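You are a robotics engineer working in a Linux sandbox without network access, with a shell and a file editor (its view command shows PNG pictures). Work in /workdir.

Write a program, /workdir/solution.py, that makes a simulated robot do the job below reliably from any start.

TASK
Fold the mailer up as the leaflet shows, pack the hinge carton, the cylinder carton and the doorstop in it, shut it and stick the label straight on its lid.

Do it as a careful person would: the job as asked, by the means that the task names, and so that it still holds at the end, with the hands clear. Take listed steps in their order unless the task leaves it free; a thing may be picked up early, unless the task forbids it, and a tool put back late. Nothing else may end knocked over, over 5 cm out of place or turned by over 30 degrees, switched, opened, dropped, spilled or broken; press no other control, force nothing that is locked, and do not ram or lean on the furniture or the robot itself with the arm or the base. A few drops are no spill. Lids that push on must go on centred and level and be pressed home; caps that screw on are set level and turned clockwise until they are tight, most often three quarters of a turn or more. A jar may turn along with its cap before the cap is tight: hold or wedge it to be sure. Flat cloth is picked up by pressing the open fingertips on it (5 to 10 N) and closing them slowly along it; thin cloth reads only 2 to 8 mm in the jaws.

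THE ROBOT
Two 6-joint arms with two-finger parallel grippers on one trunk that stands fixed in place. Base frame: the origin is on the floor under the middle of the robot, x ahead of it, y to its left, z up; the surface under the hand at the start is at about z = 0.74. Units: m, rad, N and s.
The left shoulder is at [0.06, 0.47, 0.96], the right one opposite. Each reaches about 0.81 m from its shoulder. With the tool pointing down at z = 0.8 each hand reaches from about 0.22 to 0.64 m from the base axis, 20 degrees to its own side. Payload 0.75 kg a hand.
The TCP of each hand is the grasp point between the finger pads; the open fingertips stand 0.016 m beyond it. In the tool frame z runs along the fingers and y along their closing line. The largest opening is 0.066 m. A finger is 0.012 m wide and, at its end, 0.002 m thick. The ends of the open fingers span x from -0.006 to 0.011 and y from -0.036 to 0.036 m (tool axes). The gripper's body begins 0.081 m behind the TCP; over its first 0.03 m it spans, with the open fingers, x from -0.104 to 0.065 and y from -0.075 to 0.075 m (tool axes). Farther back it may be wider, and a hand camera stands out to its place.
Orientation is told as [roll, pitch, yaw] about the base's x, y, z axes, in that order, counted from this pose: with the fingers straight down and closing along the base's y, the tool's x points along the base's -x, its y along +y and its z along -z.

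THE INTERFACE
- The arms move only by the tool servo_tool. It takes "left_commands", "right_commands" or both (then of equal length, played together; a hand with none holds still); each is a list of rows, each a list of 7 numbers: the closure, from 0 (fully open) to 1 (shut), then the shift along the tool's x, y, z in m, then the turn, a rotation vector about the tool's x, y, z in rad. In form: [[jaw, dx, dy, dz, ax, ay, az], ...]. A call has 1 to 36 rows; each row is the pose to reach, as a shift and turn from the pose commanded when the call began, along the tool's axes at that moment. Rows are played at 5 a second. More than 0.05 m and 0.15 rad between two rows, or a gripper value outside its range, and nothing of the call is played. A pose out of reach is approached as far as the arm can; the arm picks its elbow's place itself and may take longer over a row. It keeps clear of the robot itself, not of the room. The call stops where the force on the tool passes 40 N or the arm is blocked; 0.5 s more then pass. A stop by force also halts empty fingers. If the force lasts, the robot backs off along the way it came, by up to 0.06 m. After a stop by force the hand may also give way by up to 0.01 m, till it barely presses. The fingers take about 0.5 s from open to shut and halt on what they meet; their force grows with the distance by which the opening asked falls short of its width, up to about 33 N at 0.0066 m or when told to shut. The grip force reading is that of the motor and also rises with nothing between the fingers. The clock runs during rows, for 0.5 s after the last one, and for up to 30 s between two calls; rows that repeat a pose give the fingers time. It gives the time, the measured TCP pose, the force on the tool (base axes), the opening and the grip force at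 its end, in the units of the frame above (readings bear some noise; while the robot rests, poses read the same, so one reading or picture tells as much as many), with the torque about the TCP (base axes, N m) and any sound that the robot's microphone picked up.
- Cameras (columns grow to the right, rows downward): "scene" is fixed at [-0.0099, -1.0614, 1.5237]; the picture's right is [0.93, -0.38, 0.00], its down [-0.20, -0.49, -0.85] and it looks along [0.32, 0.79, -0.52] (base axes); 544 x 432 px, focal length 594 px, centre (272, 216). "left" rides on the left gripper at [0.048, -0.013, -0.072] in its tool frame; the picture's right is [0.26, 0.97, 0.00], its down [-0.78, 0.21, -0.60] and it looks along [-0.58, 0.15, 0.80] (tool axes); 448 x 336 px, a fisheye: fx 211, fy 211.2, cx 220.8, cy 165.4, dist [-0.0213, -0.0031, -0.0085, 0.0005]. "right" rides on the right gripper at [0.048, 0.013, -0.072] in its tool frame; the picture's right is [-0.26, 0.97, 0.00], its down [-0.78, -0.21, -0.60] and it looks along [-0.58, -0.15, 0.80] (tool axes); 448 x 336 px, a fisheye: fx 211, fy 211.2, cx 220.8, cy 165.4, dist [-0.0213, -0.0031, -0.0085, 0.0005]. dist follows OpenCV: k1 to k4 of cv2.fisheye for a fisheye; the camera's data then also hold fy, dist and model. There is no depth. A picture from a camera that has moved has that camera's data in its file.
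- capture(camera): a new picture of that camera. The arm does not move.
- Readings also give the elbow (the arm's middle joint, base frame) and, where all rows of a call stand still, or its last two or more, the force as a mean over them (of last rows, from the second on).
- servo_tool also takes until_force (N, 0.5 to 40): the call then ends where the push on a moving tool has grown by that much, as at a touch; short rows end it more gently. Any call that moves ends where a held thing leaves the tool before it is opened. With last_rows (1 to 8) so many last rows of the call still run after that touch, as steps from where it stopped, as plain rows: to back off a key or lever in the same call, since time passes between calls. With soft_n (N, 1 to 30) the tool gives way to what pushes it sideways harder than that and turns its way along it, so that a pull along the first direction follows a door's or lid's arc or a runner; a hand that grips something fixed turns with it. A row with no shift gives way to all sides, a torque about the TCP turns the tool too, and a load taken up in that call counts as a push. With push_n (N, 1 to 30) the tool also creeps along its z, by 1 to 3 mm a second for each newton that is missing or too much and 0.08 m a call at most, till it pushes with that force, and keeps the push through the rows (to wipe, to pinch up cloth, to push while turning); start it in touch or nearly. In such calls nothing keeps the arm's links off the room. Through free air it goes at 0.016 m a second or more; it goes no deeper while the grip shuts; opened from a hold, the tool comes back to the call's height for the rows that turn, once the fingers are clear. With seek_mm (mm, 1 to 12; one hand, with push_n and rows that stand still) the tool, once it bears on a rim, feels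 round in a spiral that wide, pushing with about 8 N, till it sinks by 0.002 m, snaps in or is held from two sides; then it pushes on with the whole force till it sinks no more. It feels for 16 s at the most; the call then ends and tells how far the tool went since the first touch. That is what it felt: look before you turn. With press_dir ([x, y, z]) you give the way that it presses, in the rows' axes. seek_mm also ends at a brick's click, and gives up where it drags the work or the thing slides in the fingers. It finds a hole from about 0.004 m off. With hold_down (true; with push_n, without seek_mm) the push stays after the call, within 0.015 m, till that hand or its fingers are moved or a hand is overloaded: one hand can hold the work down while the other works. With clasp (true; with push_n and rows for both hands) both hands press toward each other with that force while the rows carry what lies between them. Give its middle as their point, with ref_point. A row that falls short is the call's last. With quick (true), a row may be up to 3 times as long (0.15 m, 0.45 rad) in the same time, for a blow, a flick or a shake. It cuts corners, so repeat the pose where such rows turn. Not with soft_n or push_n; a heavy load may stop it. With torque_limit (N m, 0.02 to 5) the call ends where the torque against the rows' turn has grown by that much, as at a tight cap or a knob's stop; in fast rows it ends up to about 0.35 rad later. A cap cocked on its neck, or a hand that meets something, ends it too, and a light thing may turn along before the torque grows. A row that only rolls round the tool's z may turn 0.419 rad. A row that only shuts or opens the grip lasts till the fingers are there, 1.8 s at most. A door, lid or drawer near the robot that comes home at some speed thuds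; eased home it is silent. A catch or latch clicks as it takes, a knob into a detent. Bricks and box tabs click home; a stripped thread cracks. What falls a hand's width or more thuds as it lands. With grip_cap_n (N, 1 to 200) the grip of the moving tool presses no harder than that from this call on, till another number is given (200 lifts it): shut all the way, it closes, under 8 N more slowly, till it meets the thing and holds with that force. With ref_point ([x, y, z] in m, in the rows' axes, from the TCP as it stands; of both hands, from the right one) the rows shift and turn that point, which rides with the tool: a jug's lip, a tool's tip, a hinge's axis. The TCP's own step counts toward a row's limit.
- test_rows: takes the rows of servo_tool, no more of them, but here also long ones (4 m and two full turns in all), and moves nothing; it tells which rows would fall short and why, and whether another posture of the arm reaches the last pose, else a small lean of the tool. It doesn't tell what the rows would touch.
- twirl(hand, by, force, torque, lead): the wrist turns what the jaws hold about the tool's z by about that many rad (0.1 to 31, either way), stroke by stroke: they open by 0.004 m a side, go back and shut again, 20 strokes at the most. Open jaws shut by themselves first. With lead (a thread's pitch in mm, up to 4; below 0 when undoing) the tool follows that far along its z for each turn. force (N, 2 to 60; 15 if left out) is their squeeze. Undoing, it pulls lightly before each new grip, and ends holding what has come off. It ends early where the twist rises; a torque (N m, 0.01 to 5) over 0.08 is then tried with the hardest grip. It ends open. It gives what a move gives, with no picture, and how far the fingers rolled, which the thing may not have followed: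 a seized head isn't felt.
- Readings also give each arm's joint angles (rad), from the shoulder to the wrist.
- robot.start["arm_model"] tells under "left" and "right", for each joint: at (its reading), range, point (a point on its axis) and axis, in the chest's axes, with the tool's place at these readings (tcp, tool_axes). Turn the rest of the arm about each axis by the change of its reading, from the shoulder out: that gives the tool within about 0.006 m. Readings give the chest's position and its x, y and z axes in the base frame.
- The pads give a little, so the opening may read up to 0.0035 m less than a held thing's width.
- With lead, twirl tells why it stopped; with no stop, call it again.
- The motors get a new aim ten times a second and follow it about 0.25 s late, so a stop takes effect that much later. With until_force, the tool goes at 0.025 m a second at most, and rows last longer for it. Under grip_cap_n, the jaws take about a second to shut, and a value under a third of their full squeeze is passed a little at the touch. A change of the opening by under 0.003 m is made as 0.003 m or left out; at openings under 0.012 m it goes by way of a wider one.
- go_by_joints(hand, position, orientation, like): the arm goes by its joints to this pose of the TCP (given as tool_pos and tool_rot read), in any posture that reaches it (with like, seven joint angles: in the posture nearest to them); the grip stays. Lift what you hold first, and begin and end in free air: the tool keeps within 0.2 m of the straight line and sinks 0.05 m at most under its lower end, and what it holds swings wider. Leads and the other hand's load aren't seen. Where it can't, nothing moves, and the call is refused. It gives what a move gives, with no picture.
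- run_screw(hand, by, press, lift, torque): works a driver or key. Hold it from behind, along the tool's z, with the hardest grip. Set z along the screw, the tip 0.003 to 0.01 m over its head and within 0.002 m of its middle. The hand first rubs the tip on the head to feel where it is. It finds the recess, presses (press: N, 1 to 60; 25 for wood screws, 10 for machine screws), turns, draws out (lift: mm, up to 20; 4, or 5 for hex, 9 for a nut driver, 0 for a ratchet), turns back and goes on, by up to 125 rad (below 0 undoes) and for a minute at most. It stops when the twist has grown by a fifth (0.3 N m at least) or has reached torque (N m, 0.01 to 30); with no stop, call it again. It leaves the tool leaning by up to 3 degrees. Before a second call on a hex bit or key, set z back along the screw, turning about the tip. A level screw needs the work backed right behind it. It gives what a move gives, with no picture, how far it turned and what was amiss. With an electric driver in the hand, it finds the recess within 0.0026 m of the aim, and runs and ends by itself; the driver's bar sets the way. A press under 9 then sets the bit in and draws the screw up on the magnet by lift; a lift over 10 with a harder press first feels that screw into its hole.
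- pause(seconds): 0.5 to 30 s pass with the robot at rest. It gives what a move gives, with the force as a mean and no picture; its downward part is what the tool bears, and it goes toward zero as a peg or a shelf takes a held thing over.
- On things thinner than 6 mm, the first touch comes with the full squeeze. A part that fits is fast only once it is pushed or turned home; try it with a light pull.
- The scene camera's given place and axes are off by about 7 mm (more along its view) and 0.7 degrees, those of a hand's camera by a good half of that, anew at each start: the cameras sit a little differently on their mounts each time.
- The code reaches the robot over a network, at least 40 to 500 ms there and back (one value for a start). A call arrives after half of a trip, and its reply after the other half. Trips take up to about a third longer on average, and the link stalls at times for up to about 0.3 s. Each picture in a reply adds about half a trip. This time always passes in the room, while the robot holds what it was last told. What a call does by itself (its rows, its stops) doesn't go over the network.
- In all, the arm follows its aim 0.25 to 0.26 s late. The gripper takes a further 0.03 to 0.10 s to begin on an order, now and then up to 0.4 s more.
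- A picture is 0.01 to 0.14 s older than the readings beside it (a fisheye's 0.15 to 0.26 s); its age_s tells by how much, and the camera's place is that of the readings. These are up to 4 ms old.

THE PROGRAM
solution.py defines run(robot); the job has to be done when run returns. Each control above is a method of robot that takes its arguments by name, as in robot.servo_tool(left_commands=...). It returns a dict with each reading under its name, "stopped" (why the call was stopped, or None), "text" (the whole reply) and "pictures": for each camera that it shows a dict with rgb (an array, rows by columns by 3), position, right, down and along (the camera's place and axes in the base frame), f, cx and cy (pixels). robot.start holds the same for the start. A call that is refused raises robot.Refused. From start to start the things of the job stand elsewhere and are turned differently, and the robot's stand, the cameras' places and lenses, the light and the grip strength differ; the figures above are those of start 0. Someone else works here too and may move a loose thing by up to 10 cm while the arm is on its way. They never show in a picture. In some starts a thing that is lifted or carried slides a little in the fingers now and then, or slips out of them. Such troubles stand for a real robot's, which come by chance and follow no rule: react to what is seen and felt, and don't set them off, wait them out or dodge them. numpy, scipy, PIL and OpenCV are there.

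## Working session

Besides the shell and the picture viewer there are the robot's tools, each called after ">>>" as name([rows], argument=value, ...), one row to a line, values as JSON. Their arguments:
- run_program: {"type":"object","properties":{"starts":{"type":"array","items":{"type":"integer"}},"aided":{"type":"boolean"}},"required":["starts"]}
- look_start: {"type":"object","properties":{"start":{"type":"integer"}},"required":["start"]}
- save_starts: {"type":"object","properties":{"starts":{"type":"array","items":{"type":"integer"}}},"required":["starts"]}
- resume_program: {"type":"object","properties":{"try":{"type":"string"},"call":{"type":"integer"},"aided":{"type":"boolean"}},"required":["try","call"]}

Start 0 reads:
time_s: 0.0
left_tool_pos: [0.3803, 0.174, 0.9827]
left_tool_rot: [0.01, 0.01, -0.002]
left_force: [-0.3, 0.1, -1.0]
left_wrist_torque: [0.01, 0.0, 0.01]
left_opening: 0.0659
left_gripper_force: 0.0
left_joint angles: [0.745, 0.29, 0.0, 1.442, 0.0, 1.424, 0.744]
left_elbow: [0.1651, 0.373, 1.2301]
right_tool_pos: [0.3871, -0.158, 0.9734]
right_tool_rot: [-0.011, 0.007, 0.002]
right_force: [0.5, 0.0, -0.1]
right_wrist_torque: [0.04, 0.0, 0.0]
right_opening: 0.0659
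right_gripper_force: 0.1
right_joint angles: [0.763, 0.349, 0.0, 1.384, -0.002, 1.422, 0.761]
right_elbow: [0.1751, -0.3601, 1.2221]
chest position: [-0.0001, -0.0002, 0.9601]
chest axes: [[1.0, 0.0, 0.0], [0.0, 1.0, 0.0], [0.0, 0.0, 1.0]]
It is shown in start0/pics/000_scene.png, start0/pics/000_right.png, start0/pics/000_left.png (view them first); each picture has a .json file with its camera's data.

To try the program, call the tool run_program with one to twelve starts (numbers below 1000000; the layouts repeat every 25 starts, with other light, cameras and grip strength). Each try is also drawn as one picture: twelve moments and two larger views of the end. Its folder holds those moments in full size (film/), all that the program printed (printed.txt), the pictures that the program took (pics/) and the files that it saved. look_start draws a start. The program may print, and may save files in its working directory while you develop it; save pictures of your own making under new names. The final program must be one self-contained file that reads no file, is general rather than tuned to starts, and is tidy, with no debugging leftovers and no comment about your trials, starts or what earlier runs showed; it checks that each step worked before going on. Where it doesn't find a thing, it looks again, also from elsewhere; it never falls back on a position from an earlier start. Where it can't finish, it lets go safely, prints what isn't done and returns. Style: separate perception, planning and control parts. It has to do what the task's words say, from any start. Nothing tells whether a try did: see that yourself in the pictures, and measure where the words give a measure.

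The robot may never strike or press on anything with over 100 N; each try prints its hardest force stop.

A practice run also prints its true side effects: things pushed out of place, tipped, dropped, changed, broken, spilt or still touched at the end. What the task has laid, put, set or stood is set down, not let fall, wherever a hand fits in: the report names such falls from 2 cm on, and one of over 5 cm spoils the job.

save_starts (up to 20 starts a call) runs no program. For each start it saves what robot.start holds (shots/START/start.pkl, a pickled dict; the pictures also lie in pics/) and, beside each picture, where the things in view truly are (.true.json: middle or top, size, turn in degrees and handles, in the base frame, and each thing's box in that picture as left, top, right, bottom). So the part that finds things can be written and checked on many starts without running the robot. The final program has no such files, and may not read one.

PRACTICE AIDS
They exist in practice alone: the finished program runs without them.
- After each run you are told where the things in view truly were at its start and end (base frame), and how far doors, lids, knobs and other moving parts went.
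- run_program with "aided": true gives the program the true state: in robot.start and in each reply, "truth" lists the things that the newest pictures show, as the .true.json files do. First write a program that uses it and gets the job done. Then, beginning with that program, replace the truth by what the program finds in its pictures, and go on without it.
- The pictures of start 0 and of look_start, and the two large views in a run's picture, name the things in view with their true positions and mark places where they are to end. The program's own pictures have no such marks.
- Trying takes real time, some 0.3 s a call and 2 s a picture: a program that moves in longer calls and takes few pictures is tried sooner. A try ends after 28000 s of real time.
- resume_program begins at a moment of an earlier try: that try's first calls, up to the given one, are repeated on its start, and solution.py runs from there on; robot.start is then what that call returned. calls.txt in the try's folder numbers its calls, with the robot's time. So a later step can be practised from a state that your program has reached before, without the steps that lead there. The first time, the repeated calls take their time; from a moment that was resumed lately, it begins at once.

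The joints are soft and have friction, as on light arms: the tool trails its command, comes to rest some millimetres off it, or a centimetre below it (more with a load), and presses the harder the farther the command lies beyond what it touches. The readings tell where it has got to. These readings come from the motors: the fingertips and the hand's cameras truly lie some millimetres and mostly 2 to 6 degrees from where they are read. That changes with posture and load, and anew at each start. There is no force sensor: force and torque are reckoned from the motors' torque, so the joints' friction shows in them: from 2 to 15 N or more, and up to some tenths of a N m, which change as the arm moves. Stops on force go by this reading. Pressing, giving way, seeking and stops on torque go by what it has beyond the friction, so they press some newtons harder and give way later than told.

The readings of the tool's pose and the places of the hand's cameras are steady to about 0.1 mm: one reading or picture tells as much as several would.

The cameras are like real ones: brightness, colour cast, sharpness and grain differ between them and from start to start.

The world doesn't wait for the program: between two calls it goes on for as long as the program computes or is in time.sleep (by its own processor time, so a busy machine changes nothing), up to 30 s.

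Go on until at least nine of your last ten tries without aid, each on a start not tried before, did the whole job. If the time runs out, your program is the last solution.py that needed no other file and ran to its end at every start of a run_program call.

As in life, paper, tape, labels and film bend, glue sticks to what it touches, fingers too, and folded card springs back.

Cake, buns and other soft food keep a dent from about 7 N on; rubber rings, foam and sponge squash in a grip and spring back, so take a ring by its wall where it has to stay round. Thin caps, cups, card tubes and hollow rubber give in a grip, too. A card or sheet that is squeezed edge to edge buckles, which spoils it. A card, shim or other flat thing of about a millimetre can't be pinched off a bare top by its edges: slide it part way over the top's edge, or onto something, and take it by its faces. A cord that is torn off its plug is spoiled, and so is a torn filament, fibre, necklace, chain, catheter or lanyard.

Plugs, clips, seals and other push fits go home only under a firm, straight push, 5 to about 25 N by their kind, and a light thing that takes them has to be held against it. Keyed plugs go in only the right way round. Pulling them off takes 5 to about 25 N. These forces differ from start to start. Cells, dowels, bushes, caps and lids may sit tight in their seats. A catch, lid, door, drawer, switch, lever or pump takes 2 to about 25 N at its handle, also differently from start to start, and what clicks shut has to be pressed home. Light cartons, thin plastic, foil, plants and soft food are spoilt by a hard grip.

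```bash
cd /workdir; ls -laR . | head -50; cat start0/pics/*.json; nproc; free -g; python3 -c "import numpy, scipy, cv2, PIL; print(numpy.__version__, scipy.__version__, cv2.__version__, PIL.__version__)"; python3 --version
```

```text
.:
total 16
drwxr-xr-x  4 agent agent 4096 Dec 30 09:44 .
drwxr-xr-x 22 root  root  4096 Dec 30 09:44 ..
drwxr-xr-x  2 agent agent 4096 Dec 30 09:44 pics
drwxr-xr-x  3 agent agent 4096 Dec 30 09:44 start0

./pics:
total 8
drwxr-xr-x 2 agent agent 4096 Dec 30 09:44 .
drwxr-xr-x 4 agent agent 4096 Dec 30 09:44 ..

./start0:
total 12
drwxr-xr-x 3 agent agent 4096 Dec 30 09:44 .
drwxr-xr-x 4 agent agent 4096 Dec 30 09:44 ..
drwxr-xr-x 2 agent agent 4096 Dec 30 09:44 pics

./start0/pics:
total 808
drwxr-xr-x 2 agent agent   4096 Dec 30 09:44 .
drwxr-xr-x 3 agent agent   4096 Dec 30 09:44 ..
-rw-r--r-- 1 agent agent    275 Jan  1  1970 000_left.json
-rw-r--r-- 1 agent agent 224733 Jan  1  1970 000_left.png
-rw-r--r-- 1 agent agent    278 Jan  1  1970 000_right.json
-rw-r--r-- 1 agent agent 226573 Jan  1  1970 000_right.png
-rw-r--r-- 1 agent agent    200 Jan  1  1970 000_scene.json
-rw-r--r-- 1 agent agent 348331 Jan  1  1970 000_scene.png
{"position": [0.3332, 0.1604, 1.0551], "right": [-0.2542, 0.9671, 0.013], "down": [0.7813, 0.1974, 0.5922], "along": [0.5701, 0.1608, -0.8056], "f": 211.0, "cx": 220.8, "cy": 165.4, "fy": 211.2, "dist": [-0.0213, -0.0031, -0.0085, 0.0005], "model": "fisheye", "age_s": 0.239}{"position": [0.3389, -0.1449, 1.0452], "right": [0.2551, 0.9668, -0.0108], "down": [0.7798, -0.1992, 0.5935], "along": [0.5718, -0.1599, -0.8047], "f": 211.0, "cx": 220.8, "cy": 165.4, "fy": 211.2, "dist": [-0.0213, -0.0031, -0.0085, 0.0005], "model": "fisheye", "age_s": 0.19}{"position": [-0.0099, -1.0614, 1.5237], "right": [0.9252, -0.3795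, 0.0], "down": [-0.1991, -0.4854, -0.8513], "along": [0.3231, 0.7877, -0.5246], "f": 593.5, "cx": 272.0, "cy": 216.0, "age_s": 0.105}2
               total        used        free      shared  buff/cache   available
Mem:               3           0           3           0           0           3
Swap:              0           0           0
2.3.5 1.16.1 4.12.0 12.3.0
Python 3.13.15
```

View /workdir/start0/pics/000_scene.png

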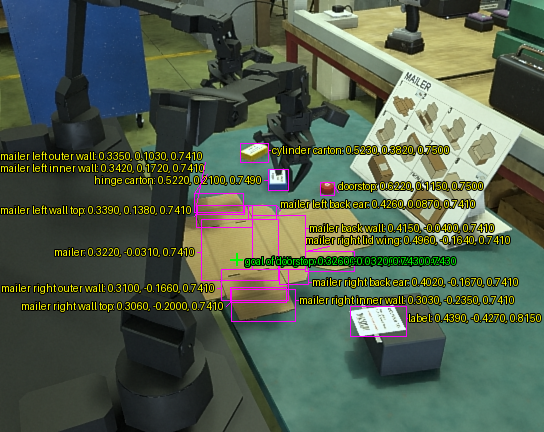

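View /workdir/start0/pics/000_left.png

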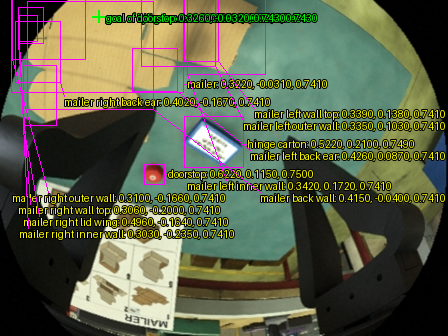

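View /workdir/start0/pics/000_right.png

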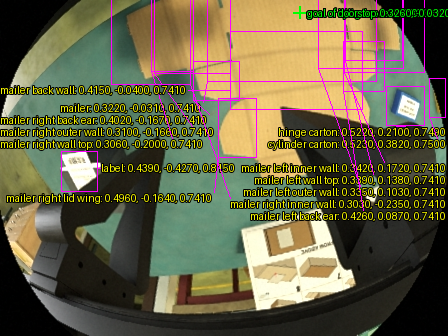

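>>> save_starts(starts=[0,1,2,3,4,5,6,7,8,9,10,11,12])

```text
shots/0: start.pkl, pics/000_scene.true.json, pics/000_right.true.json, pics/000_left.true.json
shots/1: start.pkl, pics/000_scene.true.json, pics/000_right.true.json, pics/000_left.true.json
shots/2: start.pkl, pics/000_scene.true.json, pics/000_right.true.json, pics/000_left.true.json
shots/3: start.pkl, pics/000_scene.true.json, pics/000_right.true.json, pics/000_left.true.json
shots/4: start.pkl, pics/000_scene.true.json, pics/000_right.true.json, pics/000_left.true.json
shots/5: start.pkl, pics/000_scene.true.json, pics/000_right.true.json, pics/000_left.true.json
shots/6: start.pkl, pics/000_scene.true.json, pics/000_right.true.json, pics/000_left.true.json
shots/7: start.pkl, pics/000_scene.true.json, pics/000_right.true.json, pics/000_left.true.json
shots/8: start.pkl, pics/000_scene.true.json, pics/000_right.true.json, pics/000_left.true.json
shots/9: start.pkl, pics/000_scene.true.json, pics/000_right.true.json, pics/000_left.true.json
shots/10: start.pkl, pics/000_scene.true.json, pics/000_right.true.json, pics/000_left.true.json
shots/11: start.pkl, pics/000_scene.true.json, pics/000_right.true.json, pics/000_left.true.json
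shots/12: start.pkl, pics/000_scene.true.json, pics/000_right.true.json, pics/000_left.true.json
```

```bash
cd /workdir; ls -R shots/0; python3 -c "
import json
for c in ['scene','left','right']:
    d=json.load(open(f'shots/0/pics/000_{c}.true.json'))
    print(c, type(d))
    for t in (d if isinstance(d,list) else d.items()): print(t)
"
python3 -c "
import pickle
d=pickle.load(open('shots/0/start.pkl','rb'))
for k,v in d.items():
    if k!='pictures': print(k,':',v)
for k,v in d['pictures'].items(): print(k,{a:(b if a!='rgb' else b.shape) for a,b in v.items()})
"
```

```text
shots/0:
pics
start.pkl

shots/0/pics:
000_left.json
000_left.png
000_left.true.json
000_right.json
000_right.png
000_right.true.json
000_scene.json
000_scene.png
000_scene.true.json
scene <class 'dict'>
('time_s', 0.0)
('things', [{'name': 'mailer', 'centre': [0.322, -0.031, 0.741], 'size': [0.206, 0.123, 0.003], 'yaw': -95.0, 'tilt': 0, 'foot_top_z': [0.74, 0.743], 'box': [201, 219, 278, 280]}, {'name': 'hinge carton', 'centre': [0.522, 0.21, 0.749], 'size': [0.085, 0.052, 0.018], 'yaw': -112.0, 'tilt': 0, 'foot_top_z': [0.74, 0.758], 'box': [268, 169, 288, 190]}, {'name': 'mailer inside', 'top': [0.326, -0.032, 0.743], 'size': [0.162, 0.096], 'yaw': -95.0}, {'name': 'cylinder carton', 'centre': [0.523, 0.382, 0.75], 'size': [0.075, 0.042, 0.02], 'yaw': -152.0, 'tilt': 0, 'foot_top_z': [0.74, 0.76], 'box': [240, 143, 268, 162]}, {'name': 'doorstop', 'centre': [0.622, 0.115, 0.75], 'size': [0.038, 0.038, 0.02], 'yaw': 72.0, 'tilt': 0, 'foot_top_z': [0.74, 0.76], 'box': [320, 182, 334, 195]}, {'name': 'label', 'centre': [0.439, -0.427, 0.815], 'size': [0.062, 0.08, 0.0], 'yaw': -103.0, 'tilt': 0, 'foot_top_z': [0.815, 0.816], 'box': [350, 306, 406, 336]}, {'name': 'mailer right back ear', 'centre':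 [0.402, -0.167, 0.741], 'handles': [[0.396, -0.188, 0.741]], 'moves': 'turns', 'axis': [-1.0, 0.09, 0.0], 'pivot': [0.406, -0.14, 0.741], 'now': 0.0, 'shut_open': [90.0, 0.0], 'box': [279, 263, 308, 284]}, {'name': 'mailer left inner wall', 'centre': [0.342, 0.172, 0.741], 'handles': [[0.344, 0.195, 0.741]], 'moves': 'turns', 'axis': [1.0, -0.09, 0.0], 'pivot': [0.339, 0.141, 0.741], 'now': 0.0, 'shut_open': [90.0, 0.0], 'box': [194, 193, 243, 212]}, {'name': 'mailer right outer wall', 'centre': [0.31, -0.166, 0.741], 'moves': 'turns', 'axis': [-1.0, 0.09, 0.0], 'pivot': [0.313, -0.134, 0.741], 'now': 0.0, 'shut_open': [90.0, 0.0], 'box': [221, 269, 288, 300]}, {'name': 'mailer left wall top', 'centre': [0.339, 0.138, 0.741], 'moves': 'turns', 'axis': [1.0, -0.09, 0.0], 'pivot': [0.338, 0.134, 0.741], 'now': 0.0, 'shut_open': [90.0, 0.0], 'box': [197, 205, 244, 214]}, {'name': 'mailer right wall top', 'centre': [0.306, -0.2, 0.741], 'moves': 'turns', 'axis': [-1.0, 0.09, 0.0], 'pivot': [0.307, -0.197, 0.741], 'now': 0.0, 'shut_open': [90.0, 0.0], 'box': [230, 287, 286, 302]}, {'name': 'mailer left outer wall', 'centre': [0.335, 0.103, 0.741], 'moves': 'turns', 'axis': [1.0, -0.09, 0.0], 'pivot': [0.332, 0.071, 0.741], 'now': 0.0, 'shut_open': [90.0, 0.0], 'box': [196, 205, 252, 227]}, {'name': 'mailer right lid wing', 'centre': [0.496, -0.164, 0.741], 'handles': [[0.507, -0.188, 0.741]], 'moves': 'turns', 'axis': [-1.0, 0.09, 0.0], 'pivot': [0.496, -0.14, 0.741], 'now': 0.0, 'shut_open': [90.0, 0.0], 'box': [305, 251, 354, 271]}, {'name': 'mailer right inner wall', 'centre': [0.303, -0.235, 0.741], 'handles': [[0.301, -0.258, 0.741]], 'moves': 'turns', 'axis': [-1.0, 0.09, 0.0], 'pivot': [0.306, -0.204, 0.741], 'now': 0.0, 'shut_open': [90.0, 0.0], 'box': [231, 289, 295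, 321]}, {'name': 'mailer left back ear', 'centre': [0.426, 0.087, 0.741], 'handles': [[0.424, 0.109, 0.741]], 'moves': 'turns', 'axis': [1.0, -0.09, 0.0], 'pivot': [0.425, 0.059, 0.741], 'now': 0.0, 'shut_open': [90.0, 0.0], 'box': [248, 205, 276, 219]}, {'name': 'mailer back wall', 'centre': [0.415, -0.04, 0.741], 'moves': 'turns', 'axis': [-0.09, -1.0, 0.0], 'pivot': [0.384, -0.037, 0.741], 'now': -0.0, 'shut_open': [90.0, 0.0], 'box': [252, 215, 305, 269]}])
left <class 'dict'>
('time_s', 0.0)
('things', [{'name': 'mailer', 'centre': [0.322, -0.031, 0.741], 'size': [0.206, 0.123, 0.003], 'yaw': -95.0, 'tilt': 0, 'foot_top_z': [0.74, 0.743], 'box': [11, -60, 183, 92]}, {'name': 'hinge carton', 'centre': [0.522, 0.21, 0.749], 'size': [0.085, 0.052, 0.018], 'yaw': -112.0, 'tilt': 0, 'foot_top_z': [0.74, 0.758], 'box': [184, 116, 243, 167]}, {'name': 'mailer inside', 'top': [0.326, -0.032, 0.743], 'size': [0.162, 0.096], 'yaw': -95.0}, {'name': 'cylinder carton', 'centre': [0.523, 0.382, 0.75], 'size': [0.075, 0.042, 0.02], 'yaw': -152.0, 'tilt': 0, 'foot_top_z': [0.74, 0.76]}, {'name': 'doorstop', 'centre': [0.622, 0.115, 0.75], 'size': [0.038, 0.038, 0.02], 'yaw': 72.0, 'tilt': 0, 'foot_top_z': [0.74, 0.76], 'box': [144, 164, 164, 184]}, {'name': 'label', 'centre': [0.439, -0.427, 0.815], 'size': [0.062, 0.08, 0.0], 'yaw': -103.0, 'tilt': 0, 'foot_top_z': [0.815, 0.816]}, {'name': 'mailer right back ear', 'centre': [0.402, -0.167, 0.741], 'handles': [[0.396, -0.188, 0.741]], 'moves': 'turns', 'axis': [-1.0, 0.09, 0.0], 'pivot': [0.406, -0.14, 0.741], 'now': 0.0, 'shut_open': [90.0, 0.0], 'box': [15, 21, 60, 82]}, {'name': 'mailer left inner wall', 'centre': [0.342, 0.172, 0.741], 'handles': [[0.344, 0.195, 0.741]], 'moves': 'turns', 'axis': [1.0, -0.09, 0.0], 'pivot':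 [0.339, 0.141, 0.741], 'now': 0.0, 'shut_open': [90.0, 0.0], 'box': [187, -9, 265, 74]}, {'name': 'mailer right outer wall', 'centre': [0.31, -0.166, 0.741], 'moves': 'turns', 'axis': [-1.0, 0.09, 0.0], 'pivot': [0.313, -0.134, 0.741], 'now': 0.0, 'shut_open': [90.0, 0.0], 'box': [12, -31, 85, 59]}, {'name': 'mailer left wall top', 'centre': [0.339, 0.138, 0.741], 'moves': 'turns', 'axis': [1.0, -0.09, 0.0], 'pivot': [0.338, 0.134, 0.741], 'now': 0.0, 'shut_open': [90.0, 0.0], 'box': [184, -11, 218, 61]}, {'name': 'mailer right wall top', 'centre': [0.306, -0.2, 0.741], 'moves': 'turns', 'axis': [-1.0, 0.09, 0.0], 'pivot': [0.307, -0.197, 0.741], 'now': 0.0, 'shut_open': [90.0, 0.0], 'box': [18, 7, 43, 43]}, {'name': 'mailer left outer wall', 'centre': [0.335, 0.103, 0.741], 'moves': 'turns', 'axis': [1.0, -0.09, 0.0], 'pivot': [0.332, 0.071, 0.741], 'now': 0.0, 'shut_open': [90.0, 0.0], 'box': [141, -27, 215, 66]}, {'name': 'mailer right lid wing', 'centre': [0.496, -0.164, 0.741], 'handles': [[0.507, -0.188, 0.741]], 'moves': 'turns', 'axis': [-1.0, 0.09, 0.0], 'pivot': [0.496, -0.14, 0.741], 'now': 0.0, 'shut_open': [90.0, 0.0], 'box': [23, 65, 56, 125]}, {'name': 'mailer right inner wall', 'centre': [0.303, -0.235, 0.741], 'handles': [[0.301, -0.258, 0.741]], 'moves': 'turns', 'axis': [-1.0, 0.09, 0.0], 'pivot': [0.306, -0.204, 0.741], 'now': 0.0, 'shut_open': [90.0, 0.0], 'box': [19, 15, 37, 41]}, {'name': 'mailer left back ear', 'centre': [0.426, 0.087, 0.741], 'handles': [[0.424, 0.109, 0.741]], 'moves': 'turns', 'axis': [1.0, -0.09, 0.0], 'pivot': [0.425, 0.059, 0.741], 'now': 0.0, 'shut_open': [90.0, 0.0], 'box': [132, 48, 177, 91]}, {'name': 'mailer back wall', 'centre': [0.415, -0.04, 0.741], 'moves': 'turns', 'axis': [-0.09, -1.0, 0.0], 'pivot': [0.384, -0.037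, 0.741], 'now': -0.0, 'shut_open': [90.0, 0.0], 'box': [27, 1, 153, 109]}])
right <class 'dict'>
('time_s', 0.0)
('things', [{'name': 'mailer', 'centre': [0.322, -0.031, 0.741], 'size': [0.206, 0.123, 0.003], 'yaw': -95.0, 'tilt': 0, 'foot_top_z': [0.74, 0.743], 'box': [207, -40, 376, 81]}, {'name': 'hinge carton', 'centre': [0.522, 0.21, 0.749], 'size': [0.085, 0.052, 0.018], 'yaw': -112.0, 'tilt': 0, 'foot_top_z': [0.74, 0.758], 'box': [386, 86, 424, 125]}, {'name': 'mailer inside', 'top': [0.326, -0.032, 0.743], 'size': [0.162, 0.096], 'yaw': -95.0}, {'name': 'cylinder carton', 'centre': [0.523, 0.382, 0.75], 'size': [0.075, 0.042, 0.02], 'yaw': -152.0, 'tilt': 0, 'foot_top_z': [0.74, 0.76], 'box': [429, 78, 445, 117]}, {'name': 'doorstop', 'centre': [0.622, 0.115, 0.75], 'size': [0.038, 0.038, 0.02], 'yaw': 72.0, 'tilt': 0, 'foot_top_z': [0.74, 0.76]}, {'name': 'label', 'centre': [0.439, -0.427, 0.815], 'size': [0.062, 0.08, 0.0], 'yaw': -103.0, 'tilt': 0, 'foot_top_z': [0.815, 0.816], 'box': [61, 151, 97, 191]}, {'name': 'mailer right back ear', 'centre': [0.402, -0.167, 0.741], 'handles': [[0.396, -0.188, 0.741]], 'moves': 'turns', 'axis': [-1.0, 0.09, 0.0], 'pivot': [0.406, -0.14, 0.741], 'now': 0.0, 'shut_open': [90.0, 0.0], 'box': [193, 61, 239, 100]}, {'name': 'mailer left inner wall', 'centre': [0.342, 0.172, 0.741], 'handles': [[0.344, 0.195, 0.741]], 'moves': 'turns', 'axis': [1.0, -0.09, 0.0], 'pivot': [0.339, 0.141, 0.741], 'now': 0.0, 'shut_open': [90.0, 0.0], 'box': [344, -26, 424, 72]}, {'name': 'mailer right outer wall', 'centre': [0.31, -0.166, 0.741], 'moves': 'turns', 'axis': [-1.0, 0.09, 0.0], 'pivot': [0.313, -0.134, 0.741], 'now': 0.0, 'shut_open': [90.0, 0.0], 'box': [154, -16, 230, 73]}, {'name': 'mailer left wall top', 'centre': [0.339, 0.138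, 0.741], 'moves': 'turns', 'axis': [1.0, -0.09, 0.0], 'pivot': [0.338, 0.134, 0.741], 'now': 0.0, 'shut_open': [90.0, 0.0], 'box': [345, -21, 402, 60]}, {'name': 'mailer right wall top', 'centre': [0.306, -0.2, 0.741], 'moves': 'turns', 'axis': [-1.0, 0.09, 0.0], 'pivot': [0.307, -0.197, 0.741], 'now': 0.0, 'shut_open': [90.0, 0.0], 'box': [151, -5, 193, 71]}, {'name': 'mailer left outer wall', 'centre': [0.335, 0.103, 0.741], 'moves': 'turns', 'axis': [1.0, -0.09, 0.0], 'pivot': [0.332, 0.071, 0.741], 'now': 0.0, 'shut_open': [90.0, 0.0], 'box': [318, -32, 403, 68]}, {'name': 'mailer right lid wing', 'centre': [0.496, -0.164, 0.741], 'handles': [[0.507, -0.188, 0.741]], 'moves': 'turns', 'axis': [-1.0, 0.09, 0.0], 'pivot': [0.496, -0.14, 0.741], 'now': 0.0, 'shut_open': [90.0, 0.0], 'box': [218, 98, 256, 157]}, {'name': 'mailer right inner wall', 'centre': [0.303, -0.235, 0.741], 'handles': [[0.301, -0.258, 0.741]], 'moves': 'turns', 'axis': [-1.0, 0.09, 0.0], 'pivot': [0.306, -0.204, 0.741], 'now': 0.0, 'shut_open': [90.0, 0.0], 'box': [111, -4, 190, 84]}, {'name': 'mailer left back ear', 'centre': [0.426, 0.087, 0.741], 'handles': [[0.424, 0.109, 0.741]], 'moves': 'turns', 'axis': [1.0, -0.09, 0.0], 'pivot': [0.425, 0.059, 0.741], 'now': 0.0, 'shut_open': [90.0, 0.0], 'box': [343, 41, 384, 91]}, {'name': 'mailer back wall', 'centre': [0.415, -0.04, 0.741], 'moves': 'turns', 'axis': [-0.09, -1.0, 0.0], 'pivot': [0.384, -0.037, 0.741], 'now': -0.0, 'shut_open': [90.0, 0.0], 'box': [230, 31, 362, 109]}])
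stopped : None
text : time_s: 0.0
left_tool_pos: [0.3803, 0.174, 0.9827]
left_tool_rot: [0.01, 0.01, -0.002]
left_force: [-0.3, 0.1, -1.0]
left_wrist_torque: [0.01, 0.0, 0.01]
left_opening: 0.0659
left_gripper_force: 0.0
left_joint angles: [0.745, 0.29, 0.0, 1.442, 0.0, 1.424, 0.744]
left_elbow: [0.1651, 0.373, 1.2301]
right_tool_pos: [0.3871, -0.158, 0.9734]
right_tool_rot: [-0.011, 0.007, 0.002]
right_force: [0.5, 0.0, -0.1]
right_wrist_torque: [0.04, 0.0, 0.0]
right_opening: 0.0659
right_gripper_force: 0.1
right_joint angles: [0.763, 0.349, 0.0, 1.384, -0.002, 1.422, 0.761]
right_elbow: [0.1751, -0.3601, 1.2221]
chest position: [-0.0001, -0.0002, 0.9601]
chest axes: [[1.0, 0.0, 0.0], [0.0, 1.0, 0.0], [0.0, 0.0, 1.0]]
time_s : 0.0
left_tool_pos : [0.3803, 0.174, 0.9827]
left_tool_rot : [0.01, 0.01, -0.002]
left_force : [-0.3, 0.1, -1.0]
left_wrist_torque : [0.01, 0.0, 0.01]
left_opening : 0.0659
left_gripper_force : 0.0
left_joint angles : [0.745, 0.29, 0.0, 1.442, 0.0, 1.424, 0.744]
left_elbow : [0.1651, 0.373, 1.2301]
right_tool_pos : [0.3871, -0.158, 0.9734]
right_tool_rot : [-0.011, 0.007, 0.002]
right_force : [0.5, 0.0, -0.1]
right_wrist_torque : [0.04, 0.0, 0.0]
right_opening : 0.0659
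right_gripper_force : 0.1
right_joint angles : [0.763, 0.349, 0.0, 1.384, -0.002, 1.422, 0.761]
right_elbow : [0.1751, -0.3601, 1.2221]
chest position : [-0.0001, -0.0002, 0.9601]
chest axes : [[1.0, 0.0, 0.0], [0.0, 1.0, 0.0], [0.0, 0.0, 1.0]]
arm_model : {'left': {'at': [0.74613, 0.29025, 0.0, 1.44147, -0.0007, 1.42471, 0.74386], 'range': [[-3.05433, 3.05433], [-1.81514, 1.22173], [0.0, 0.0], [0.03491, 3.10669], [-3.05433, 3.05433], [-1.8326, 2.19911], [-3.05433, 3.05433]], 'point': [[0.06, 0.47, -0.048], [0.06, 0.47, 0.0], [0.06, 0.47, 0.0], [0.1649, 0.373, 0.2704], [0.3099, 0.239, 0.2384], [0.3824, 0.172, 0.2224], [0.3813, 0.1731, 0.1176]], 'axis': [[0.0, 0.0, -1.0], [0.6788, 0.7344, 0.0], [0.0, 0.0, 0.0], [0.6788, 0.7344, 0.0], [-0.7249, 0.67, 0.1602], [0.6788, 0.7343, 0.0006], [0.0104, -0.0105, 0.9999]], 'slides': [False, False, False, False, False, False, False], 'tcp': [0.3804, 0.1741, 0.0226], 'tool_axes': [[-1.0, 0.0015, 0.0097], [0.0016, 0.9999, 0.0105], [-0.0096, 0.0105, -0.9999]]}, 'right': {'at': [0.76253, 0.34907, 0.0, 1.38405, -0.00157, 1.42157, 0.76079], 'range': [[-3.05433, 3.05433], [-1.81514, 1.22173], [0.0, 0.0], [0.03491, 3.10669], [-3.05433, 3.05433], [-1.8326, 2.19911], [-3.05433, 3.05433]], 'point': [[0.06, -0.47, -0.0481], [0.06, -0.47, 0.0], [0.06, -0.47, 0.0], [0.1747, -0.3605, 0.2615], [0.3174, -0.2242, 0.2292], [0.3887, -0.156, 0.2131], [0.3879, -0.1571, 0.1083]], 'axis': [[0.0, 0.0, 1.0], [-0.6907, 0.7231, 0.0], [0.0, 0.0, 0.0], [-0.6907, 0.7231, 0.0], [0.7136, 0.6816, -0.1616], [-0.6909, 0.723, -0.0016], [-0.0084, -0.0102, -0.9999]], 'slides': [False, False, False, False, False, False, False], 'tcp': [0.3871, -0.158, 0.0133], 'tool_axes': [[-1.0, -0.0011, 0.0076], [-0.0012, 0.9999, -0.0102], [-0.0076, -0.0102, -0.9999]]}}
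scene {'position': array([-0.0099, -1.0614,  1.5237]), 'right': array([ 0.9252, -0.3795,  0.    ]), 'down': array([-0.1991, -0.4854, -0.8513]), 'along': array([ 0.3231,  0.7877, -0.5246]), 'f': 593.5, 'cx': 272.0, 'cy': 216.0, 'age_s': 0.105, 'rgb': (432, 544, 3)}
right {'position': array([ 0.3389, -0.1449,  1.0452]), 'right': array([ 0.2551,  0.9668, -0.0108]), 'down': array([ 0.7798, -0.1992,  0.5935]), 'along': array([ 0.5718, -0.1599, -0.8047]), 'f': 211.0, 'cx': 220.8, 'cy': 165.4, 'fy': 211.2, 'dist': array([-0.0213, -0.0031, -0.0085,  0.0005]), 'model': 'fisheye', 'age_s': 0.19, 'rgb': (336, 448, 3)}
left {'position': array([0.3332, 0.1604, 1.0551]), 'right': array([-0.2542,  0.9671,  0.013 ]), 'down': array([0.7813, 0.1974, 0.5922]), 'along': array([ 0.5701,  0.1608, -0.8056]), 'f': 211.0, 'cx': 220.8, 'cy': 165.4, 'fy': 211.2, 'dist': array([-0.0213, -0.0031, -0.0085,  0.0005]), 'model': 'fisheye', 'age_s': 0.239, 'rgb': (336, 448, 3)}
```

>>> save_starts(starts=[13,14,15,16,17,18,19,20,21,22,23,24])

```text
shots/13: start.pkl, pics/000_scene.true.json, pics/000_right.true.json, pics/000_left.true.json
shots/14: start.pkl, pics/000_scene.true.json, pics/000_right.true.json, pics/000_left.true.json
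shots/15: start.pkl, pics/000_scene.true.json, pics/000_right.true.json, pics/000_left.true.json
shots/16: start.pkl, pics/000_scene.true.json, pics/000_right.true.json, pics/000_left.true.json
shots/17: start.pkl, pics/000_scene.true.json, pics/000_right.true.json, pics/000_left.true.json
shots/18: start.pkl, pics/000_scene.true.json, pics/000_right.true.json, pics/000_left.true.json
shots/19: start.pkl, pics/000_scene.true.json, pics/000_right.true.json, pics/000_left.true.json
shots/20: start.pkl, pics/000_scene.true.json, pics/000_right.true.json, pics/000_left.true.json
shots/21: start.pkl, pics/000_scene.true.json, pics/000_right.true.json, pics/000_left.true.json
shots/22: start.pkl, pics/000_scene.true.json, pics/000_right.true.json, pics/000_left.true.json
shots/23: start.pkl, pics/000_scene.true.json, pics/000_right.true.json, pics/000_left.true.json
shots/24: start.pkl, pics/000_scene.true.json, pics/000_right.true.json, pics/000_left.true.json
```

```bash
cd /workdir; mkdir -p tmp; python3 -c "
import pickle, cv2, numpy as np
d=pickle.load(open('shots/0/start.pkl','rb'))
im=d['pictures']['scene']['rgb']
cv2.imwrite('tmp/a.png', cv2.resize(im[50:390,170:530,::-1],None,fx=3.5,fy=3.5,interpolation=cv2.INTER_CUBIC))
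a=[cv2.resize(d['pictures'][c]['rgb'][::-1,::-1,::-1],None,fx=2,fy=2,interpolation=cv2.INTER_CUBIC) for c in ['left','right']]
cv2.imwrite('tmp/b.png', np.hstack(a))
"
```

```text
(no output)
```

View /workdir/tmp/a.png

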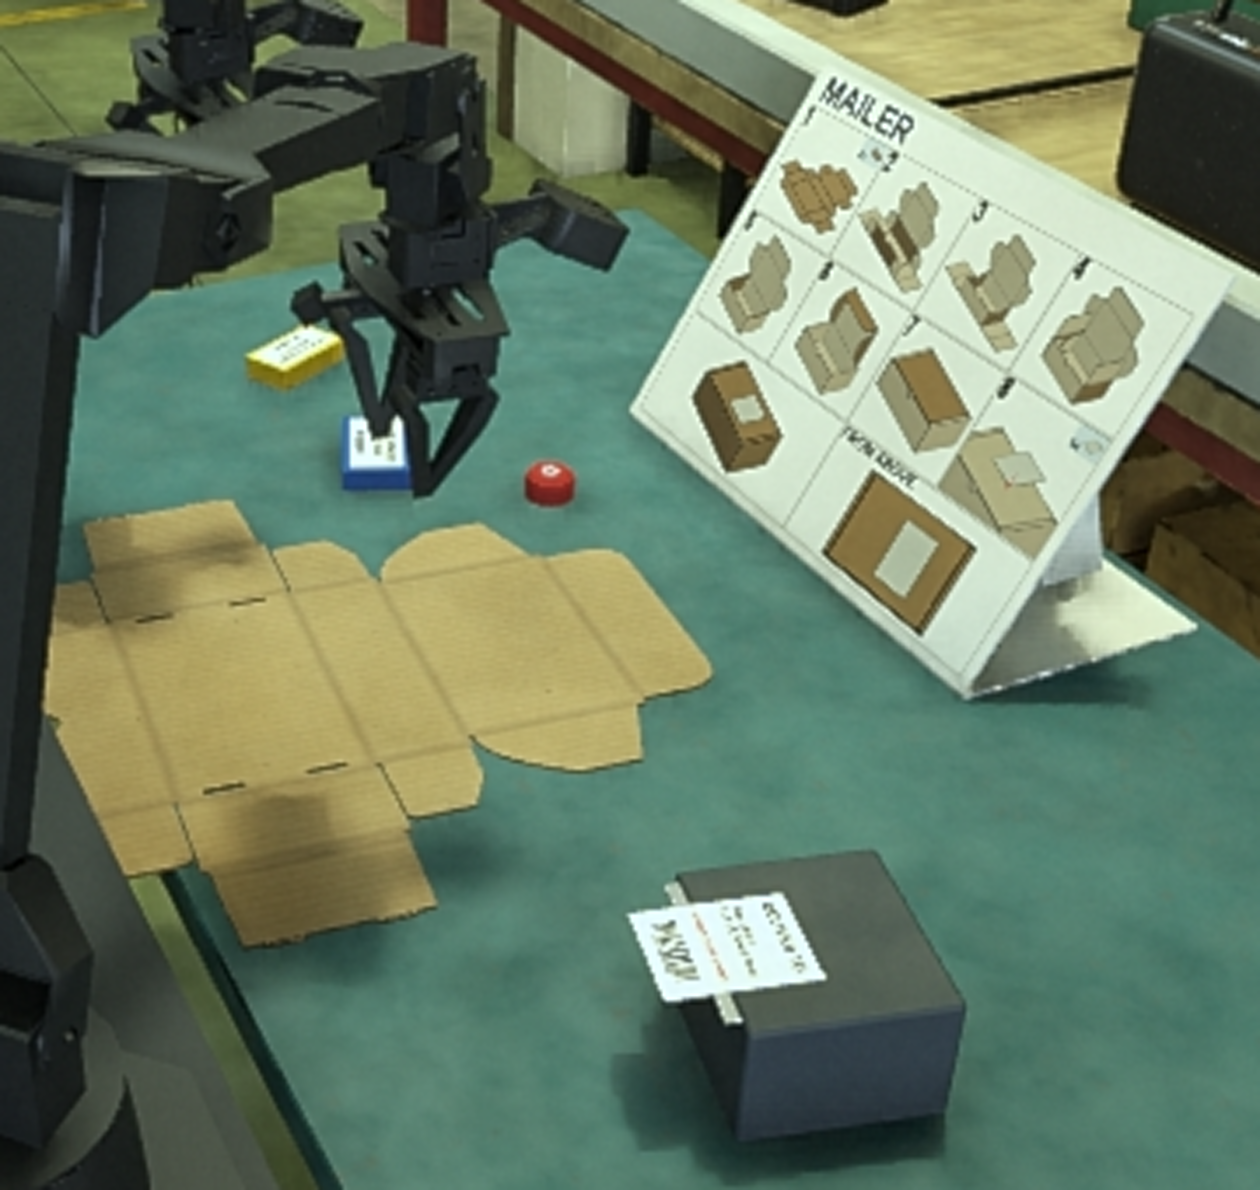

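View /workdir/tmp/b.png

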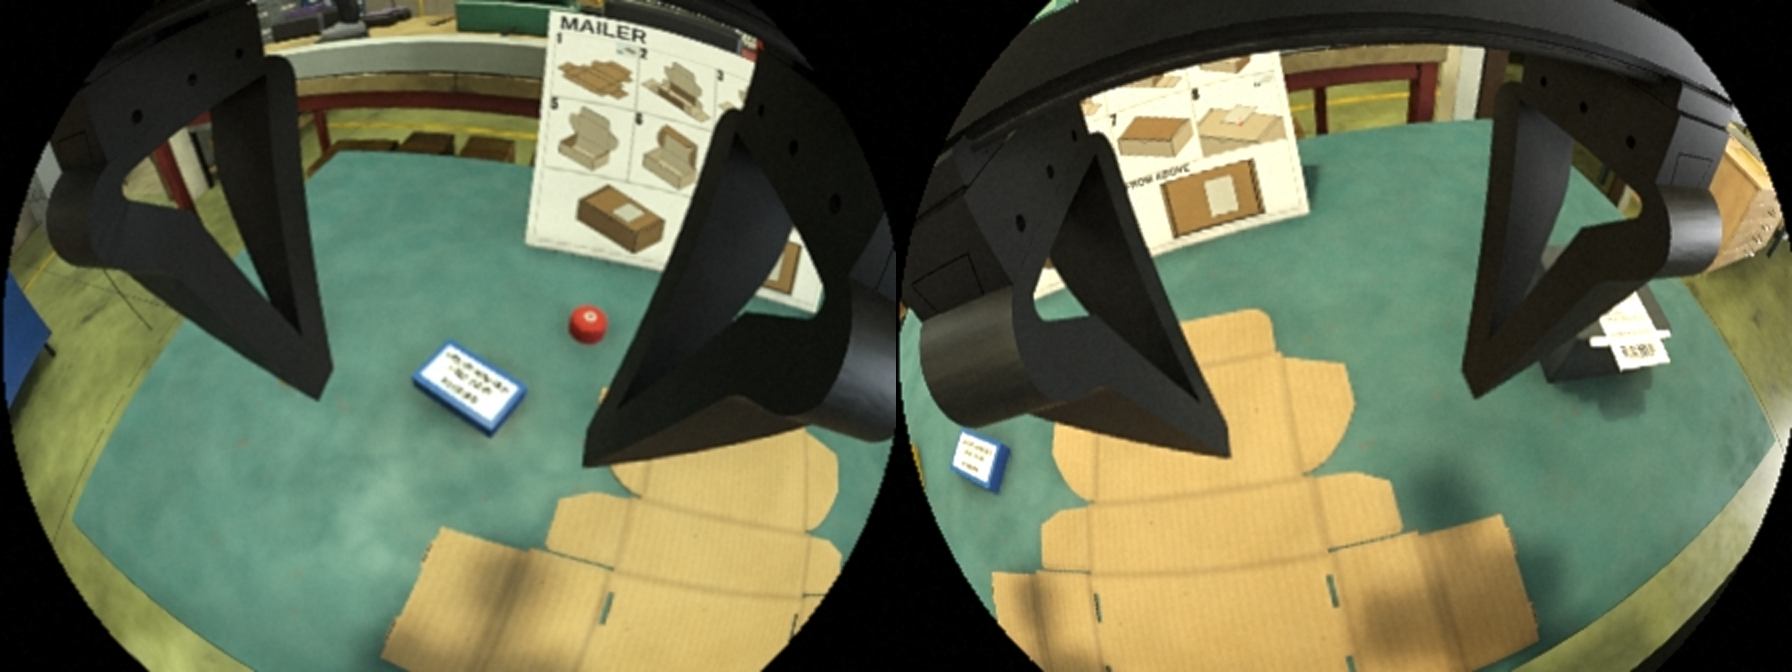

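```bash
cd /workdir; python3 -c "
import pickle, cv2, numpy as np, json
ims=[]
for s in range(25):
    d=pickle.load(open(f'shots/{s}/start.pkl','rb'))
    im=d['pictures']['scene']['rgb'][:,:,::-1].copy()
    cv2.putText(im,str(s),(5,25),0,1,(0,255,255),2)
    ims.append(im)
for k in range(2):
    cv2.imwrite(f'tmp/m{k}.png', np.vstack([np.hstack(ims[k*12+r*4:k*12+r*4+4]) for r in range(3)]))
for s in range(25):
    T={}
    for c in ['scene','left','right']:
        for t in json.load(open(f'shots/{s}/pics/000_{c}.true.json'))['things']: T[t['name']]=t
    print(s, *[(n, T[n].get('centre'), T[n].get('size'), T[n].get('yaw')) for n in T if not n.startswith('mailer ')], sep='\n   ')
" | head -200
```

```text
0
   ('mailer', [0.322, -0.031, 0.741], [0.206, 0.123, 0.003], -95.0)
   ('hinge carton', [0.522, 0.21, 0.749], [0.085, 0.052, 0.018], -112.0)
   ('cylinder carton', [0.523, 0.382, 0.75], [0.075, 0.042, 0.02], -152.0)
   ('doorstop', [0.622, 0.115, 0.75], [0.038, 0.038, 0.02], 72.0)
   ('label', [0.439, -0.427, 0.815], [0.062, 0.08, 0.0], -103.0)
1
   ('mailer', [0.293, 0.163, 0.741], [0.206, 0.123, 0.003], -87.0)
   ('hinge carton', [0.303, 0.492, 0.749], [0.085, 0.052, 0.018], -97.0)
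   ('cylinder carton', [0.529, 0.35, 0.75], [0.075, 0.042, 0.02], -168.0)
   ('doorstop', [0.545, 0.495, 0.75], [0.038, 0.038, 0.02], -107.0)
   ('label', [0.509, -0.203, 0.815], [0.062, 0.08, 0.0], -126.0)
2
   ('mailer', [0.269, -0.082, 0.741], [0.206, 0.123, 0.003], -65.0)
   ('hinge carton', [0.473, 0.148, 0.749], [0.085, 0.052, 0.018], 178.0)
   ('cylinder carton', [0.525, 0.224, 0.75], [0.075, 0.042, 0.02], 178.0)
   ('doorstop', [0.324, 0.415, 0.75], [0.038, 0.038, 0.02], 164.0)
   ('label', [0.458, -0.363, 0.815], [0.062, 0.08, 0.0], -69.0)
3
   ('mailer', [0.36, -0.127, 0.741], [0.206, 0.123, 0.003], -123.0)
   ('hinge carton', [0.413, 0.267, 0.749], [0.085, 0.052, 0.018], -54.0)
   ('cylinder carton', [0.3, 0.192, 0.75], [0.075, 0.042, 0.02], -23.0)
   ('doorstop', [0.287, 0.314, 0.75], [0.038, 0.038, 0.02], -109.0)
   ('label', [0.318, -0.482, 0.815], [0.062, 0.08, 0.0], -95.0)
4
   ('mailer', [0.256, 0.05, 0.741], [0.206, 0.123, 0.003], -95.0)
   ('hinge carton', [0.383, 0.405, 0.749], [0.085, 0.052, 0.018], 63.0)
   ('cylinder carton', [0.521, 0.228, 0.75], [0.075, 0.042, 0.02], -122.0)
   ('doorstop', [0.266, 0.376, 0.75], [0.038, 0.038, 0.02], -164.0)
   ('label', [0.436, -0.343, 0.815], [0.062, 0.08, 0.0], -59.0)
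5
   ('mailer', [0.33, -0.024, 0.741], [0.206, 0.123, 0.003], -59.0)
   ('hinge carton', [0.484, 0.244, 0.749], [0.085, 0.052, 0.018], 89.0)
   ('cylinder carton', [0.383, 0.34, 0.75], [0.075, 0.042, 0.02], -76.0)
   ('doorstop', [0.282, 0.378, 0.75], [0.038, 0.038, 0.02], -31.0)
   ('label', [0.49, -0.283, 0.815], [0.062, 0.08, 0.0], -117.0)
6
   ('mailer', [0.306, -0.089, 0.741], [0.206, 0.123, 0.003], -110.0)
   ('hinge carton', [0.505, 0.33, 0.749], [0.085, 0.052, 0.018], -80.0)
   ('cylinder carton', [0.301, 0.348, 0.75], [0.075, 0.042, 0.02], -98.0)
   ('doorstop', [0.426, 0.204, 0.75], [0.038, 0.038, 0.02], 111.0)
   ('label', [0.387, -0.49, 0.815], [0.062, 0.08, 0.0], -97.0)
7
   ('mailer', [0.297, -0.042, 0.741], [0.206, 0.123, 0.003], -75.0)
   ('hinge carton', [0.471, 0.396, 0.749], [0.085, 0.052, 0.018], 76.0)
   ('cylinder carton', [0.511, 0.268, 0.75], [0.075, 0.042, 0.02], 108.0)
   ('doorstop', [0.329, 0.341, 0.75], [0.038, 0.038, 0.02], 13.0)
   ('label', [0.364, -0.396, 0.815], [0.062, 0.08, 0.0], -65.0)
8
   ('mailer', [0.308, -0.003, 0.741], [0.206, 0.123, 0.003], -87.0)
   ('hinge carton', [0.416, 0.224, 0.749], [0.085, 0.052, 0.018], 153.0)
   ('cylinder carton', [0.604, 0.229, 0.75], [0.075, 0.042, 0.02], -5.0)
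   ('doorstop', [0.34, 0.371, 0.75], [0.038, 0.038, 0.02], 152.0)
   ('label', [0.541, -0.412, 0.815], [0.062, 0.08, 0.0], -123.0)
9
   ('mailer', [0.326, -0.016, 0.741], [0.206, 0.123, 0.003], -95.0)
   ('hinge carton', [0.356, 0.308, 0.749], [0.085, 0.052, 0.018], -58.0)
   ('cylinder carton', [0.521, 0.357, 0.75], [0.075, 0.042, 0.02], -33.0)
   ('doorstop', [0.579, 0.247, 0.75], [0.038, 0.038, 0.02], -162.0)
   ('label', [0.619, -0.258, 0.815], [0.062, 0.08, 0.0], -78.0)
10
   ('mailer', [0.293, 0.007, 0.741], [0.206, 0.123, 0.003], -91.0)
   ('hinge carton', [0.304, 0.32, 0.749], [0.085, 0.052, 0.018], 136.0)
   ('cylinder carton', [0.431, 0.292, 0.75], [0.075, 0.042, 0.02], -129.0)
   ('doorstop', [0.417, 0.401, 0.75], [0.038, 0.038, 0.02], -141.0)
   ('label', [0.396, -0.301, 0.815], [0.062, 0.08, 0.0], -100.0)
11
   ('mailer', [0.323, -0.071, 0.741], [0.206, 0.123, 0.003], -82.0)
   ('hinge carton', [0.318, 0.232, 0.749], [0.085, 0.052, 0.018], -172.0)
   ('cylinder carton', [0.35, 0.336, 0.75], [0.075, 0.042, 0.02], 176.0)
   ('doorstop', [0.442, 0.149, 0.75], [0.038, 0.038, 0.02], -46.0)
   ('label', [0.478, -0.441, 0.815], [0.062, 0.08, 0.0], -73.0)
12
   ('mailer', [0.255, -0.013, 0.741], [0.206, 0.123, 0.003], -114.0)
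   ('hinge carton', [0.393, 0.376, 0.749], [0.085, 0.052, 0.018], 46.0)
   ('cylinder carton', [0.576, 0.159, 0.75], [0.075, 0.042, 0.02], -109.0)
   ('doorstop', [0.331, 0.264, 0.75], [0.038, 0.038, 0.02], -152.0)
   ('label', [0.441, -0.406, 0.815], [0.062, 0.08, 0.0], -63.0)
13
   ('mailer', [0.354, -0.002, 0.741], [0.206, 0.123, 0.003], -91.0)
   ('hinge carton', [0.306, 0.349, 0.749], [0.085, 0.052, 0.018], 152.0)
   ('cylinder carton', [0.436, 0.292, 0.75], [0.075, 0.042, 0.02], -53.0)
   ('doorstop', [0.587, 0.301, 0.75], [0.038, 0.038, 0.02], -29.0)
   ('label', [0.53, -0.295, 0.815], [0.062, 0.08, 0.0], -102.0)
14
   ('mailer', [0.337, 0.088, 0.741], [0.206, 0.123, 0.003], -117.0)
   ('hinge carton', [0.327, 0.535, 0.749], [0.085, 0.052, 0.018], 89.0)
   ('cylinder carton', [0.373, 0.421, 0.75], [0.075, 0.042, 0.02], 104.0)
   ('doorstop', [0.274, 0.424, 0.75], [0.038, 0.038, 0.02], -4.0)
   ('label', [0.486, -0.203, 0.815], [0.062, 0.08, 0.0], -90.0)
15
   ('mailer', [0.267, -0.03, 0.741], [0.206, 0.123, 0.003], -96.0)
   ('hinge carton', [0.314, 0.376, 0.749], [0.085, 0.052, 0.018], 32.0)
   ('cylinder carton', [0.429, 0.177, 0.75], [0.075, 0.042, 0.02], -73.0)
   ('doorstop', [0.57, 0.198, 0.75], [0.038, 0.038, 0.02], -153.0)
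   ('label', [0.388, -0.433, 0.815], [0.062, 0.08, 0.0], -81.0)
16
   ('mailer', [0.311, 0.035, 0.741], [0.206, 0.123, 0.003], -114.0)
   ('hinge carton', [0.321, 0.289, 0.749], [0.085, 0.052, 0.018], 54.0)
   ('cylinder carton', [0.418, 0.362, 0.75], [0.075, 0.042, 0.02], -95.0)
   ('doorstop', [0.573, 0.141, 0.75], [0.038, 0.038, 0.02], -104.0)
   ('label', [0.56, -0.272, 0.815], [0.062, 0.08, 0.0], -87.0)
17
   ('mailer', [0.301, 0.105, 0.741], [0.206, 0.123, 0.003], -91.0)
   ('hinge carton', [0.545, 0.266, 0.749], [0.085, 0.052, 0.018], 151.0)
   ('cylinder carton', [0.319, 0.402, 0.75], [0.075, 0.042, 0.02], 49.0)
   ('doorstop', [0.416, 0.474, 0.75], [0.038, 0.038, 0.02], 148.0)
   ('label', [0.484, -0.226, 0.815], [0.062, 0.08, 0.0], -54.0)
18
   ('mailer', [0.291, 0.097, 0.741], [0.206, 0.123, 0.003], -66.0)
   ('hinge carton', [0.313, 0.505, 0.749], [0.085, 0.052, 0.018], -148.0)
   ('cylinder carton', [0.512, 0.463, 0.75], [0.075, 0.042, 0.02], 2.0)
   ('doorstop', [0.424, 0.41, 0.75], [0.038, 0.038, 0.02], 66.0)
   ('label', [0.481, -0.308, 0.815], [0.062, 0.08, 0.0], -86.0)
19
   ('mailer', [0.295, -0.038, 0.741], [0.206, 0.123, 0.003], -87.0)
   ('hinge carton', [0.379, 0.197, 0.749], [0.085, 0.052, 0.018], -87.0)
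   ('cylinder carton', [0.44, 0.355, 0.75], [0.075, 0.042, 0.02], -3.0)
   ('doorstop', [0.593, 0.192, 0.75], [0.038, 0.038, 0.02], 145.0)
   ('label', [0.449, -0.362, 0.815], [0.062, 0.08, 0.0], -104.0)
20
   ('mailer', [0.316, 0.049, 0.741], [0.206, 0.123, 0.003], -76.0)
   ('hinge carton', [0.299, 0.436, 0.749], [0.085, 0.052, 0.018], -178.0)
   ('cylinder carton', [0.606, 0.296, 0.75], [0.075, 0.042, 0.02], -104.0)
   ('doorstop', [0.389, 0.311, 0.75], [0.038, 0.038, 0.02], -89.0)
   ('label', [0.463, -0.264, 0.815], [0.062, 0.08, 0.0], -81.0)
21
   ('mailer', [0.353, -0.014, 0.741], [0.206, 0.123, 0.003], -85.0)
   ('hinge carton', [0.369, 0.321, 0.749], [0.085, 0.052, 0.018], 62.0)
   ('cylinder carton', [0.471, 0.327, 0.75], [0.075, 0.042, 0.02], -37.0)
   ('doorstop', [0.607, 0.208, 0.75], [0.038, 0.038, 0.02], -28.0)
   ('label', [0.446, -0.392, 0.815], [0.062, 0.08, 0.0], -84.0)
22
   ('mailer', [0.238, 0.012, 0.741], [0.206, 0.123, 0.003], -75.0)
   ('hinge carton', [0.394, 0.418, 0.749], [0.085, 0.052, 0.018], -3.0)
   ('cylinder carton', [0.49, 0.23, 0.75], [0.075, 0.042, 0.02], 120.0)
   ('doorstop', [0.354, 0.329, 0.75], [0.038, 0.038, 0.02], -56.0)
   ('label', [0.512, -0.277, 0.815], [0.062, 0.08, 0.0], -125.0)
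23
   ('mailer', [0.292, 0.033, 0.741], [0.206, 0.123, 0.003], -85.0)
   ('hinge carton', [0.344, 0.369, 0.749], [0.085, 0.052, 0.018], -12.0)
   ('cylinder carton', [0.491, 0.395, 0.75], [0.075, 0.042, 0.02], -175.0)
   ('doorstop', [0.325, 0.457, 0.75], [0.038, 0.038, 0.02], 150.0)
   ('label', [0.312, -0.274, 0.815], [0.062, 0.08, 0.0], -121.0)
24
   ('mailer', [0.349, 0.076, 0.741], [0.206, 0.123, 0.003], -109.0)
   ('hinge carton', [0.315, 0.327, 0.749], [0.085, 0.052, 0.018], -27.0)
   ('cylinder carton', [0.544, 0.268, 0.75], [0.075, 0.042, 0.02], 147.0)
   ('doorstop', [0.441, 0.359, 0.75], [0.038, 0.038, 0.02], 1.0)
   ('label', [0.557, -0.267, 0.815], [0.062, 0.08, 0.0], -71.0)
```

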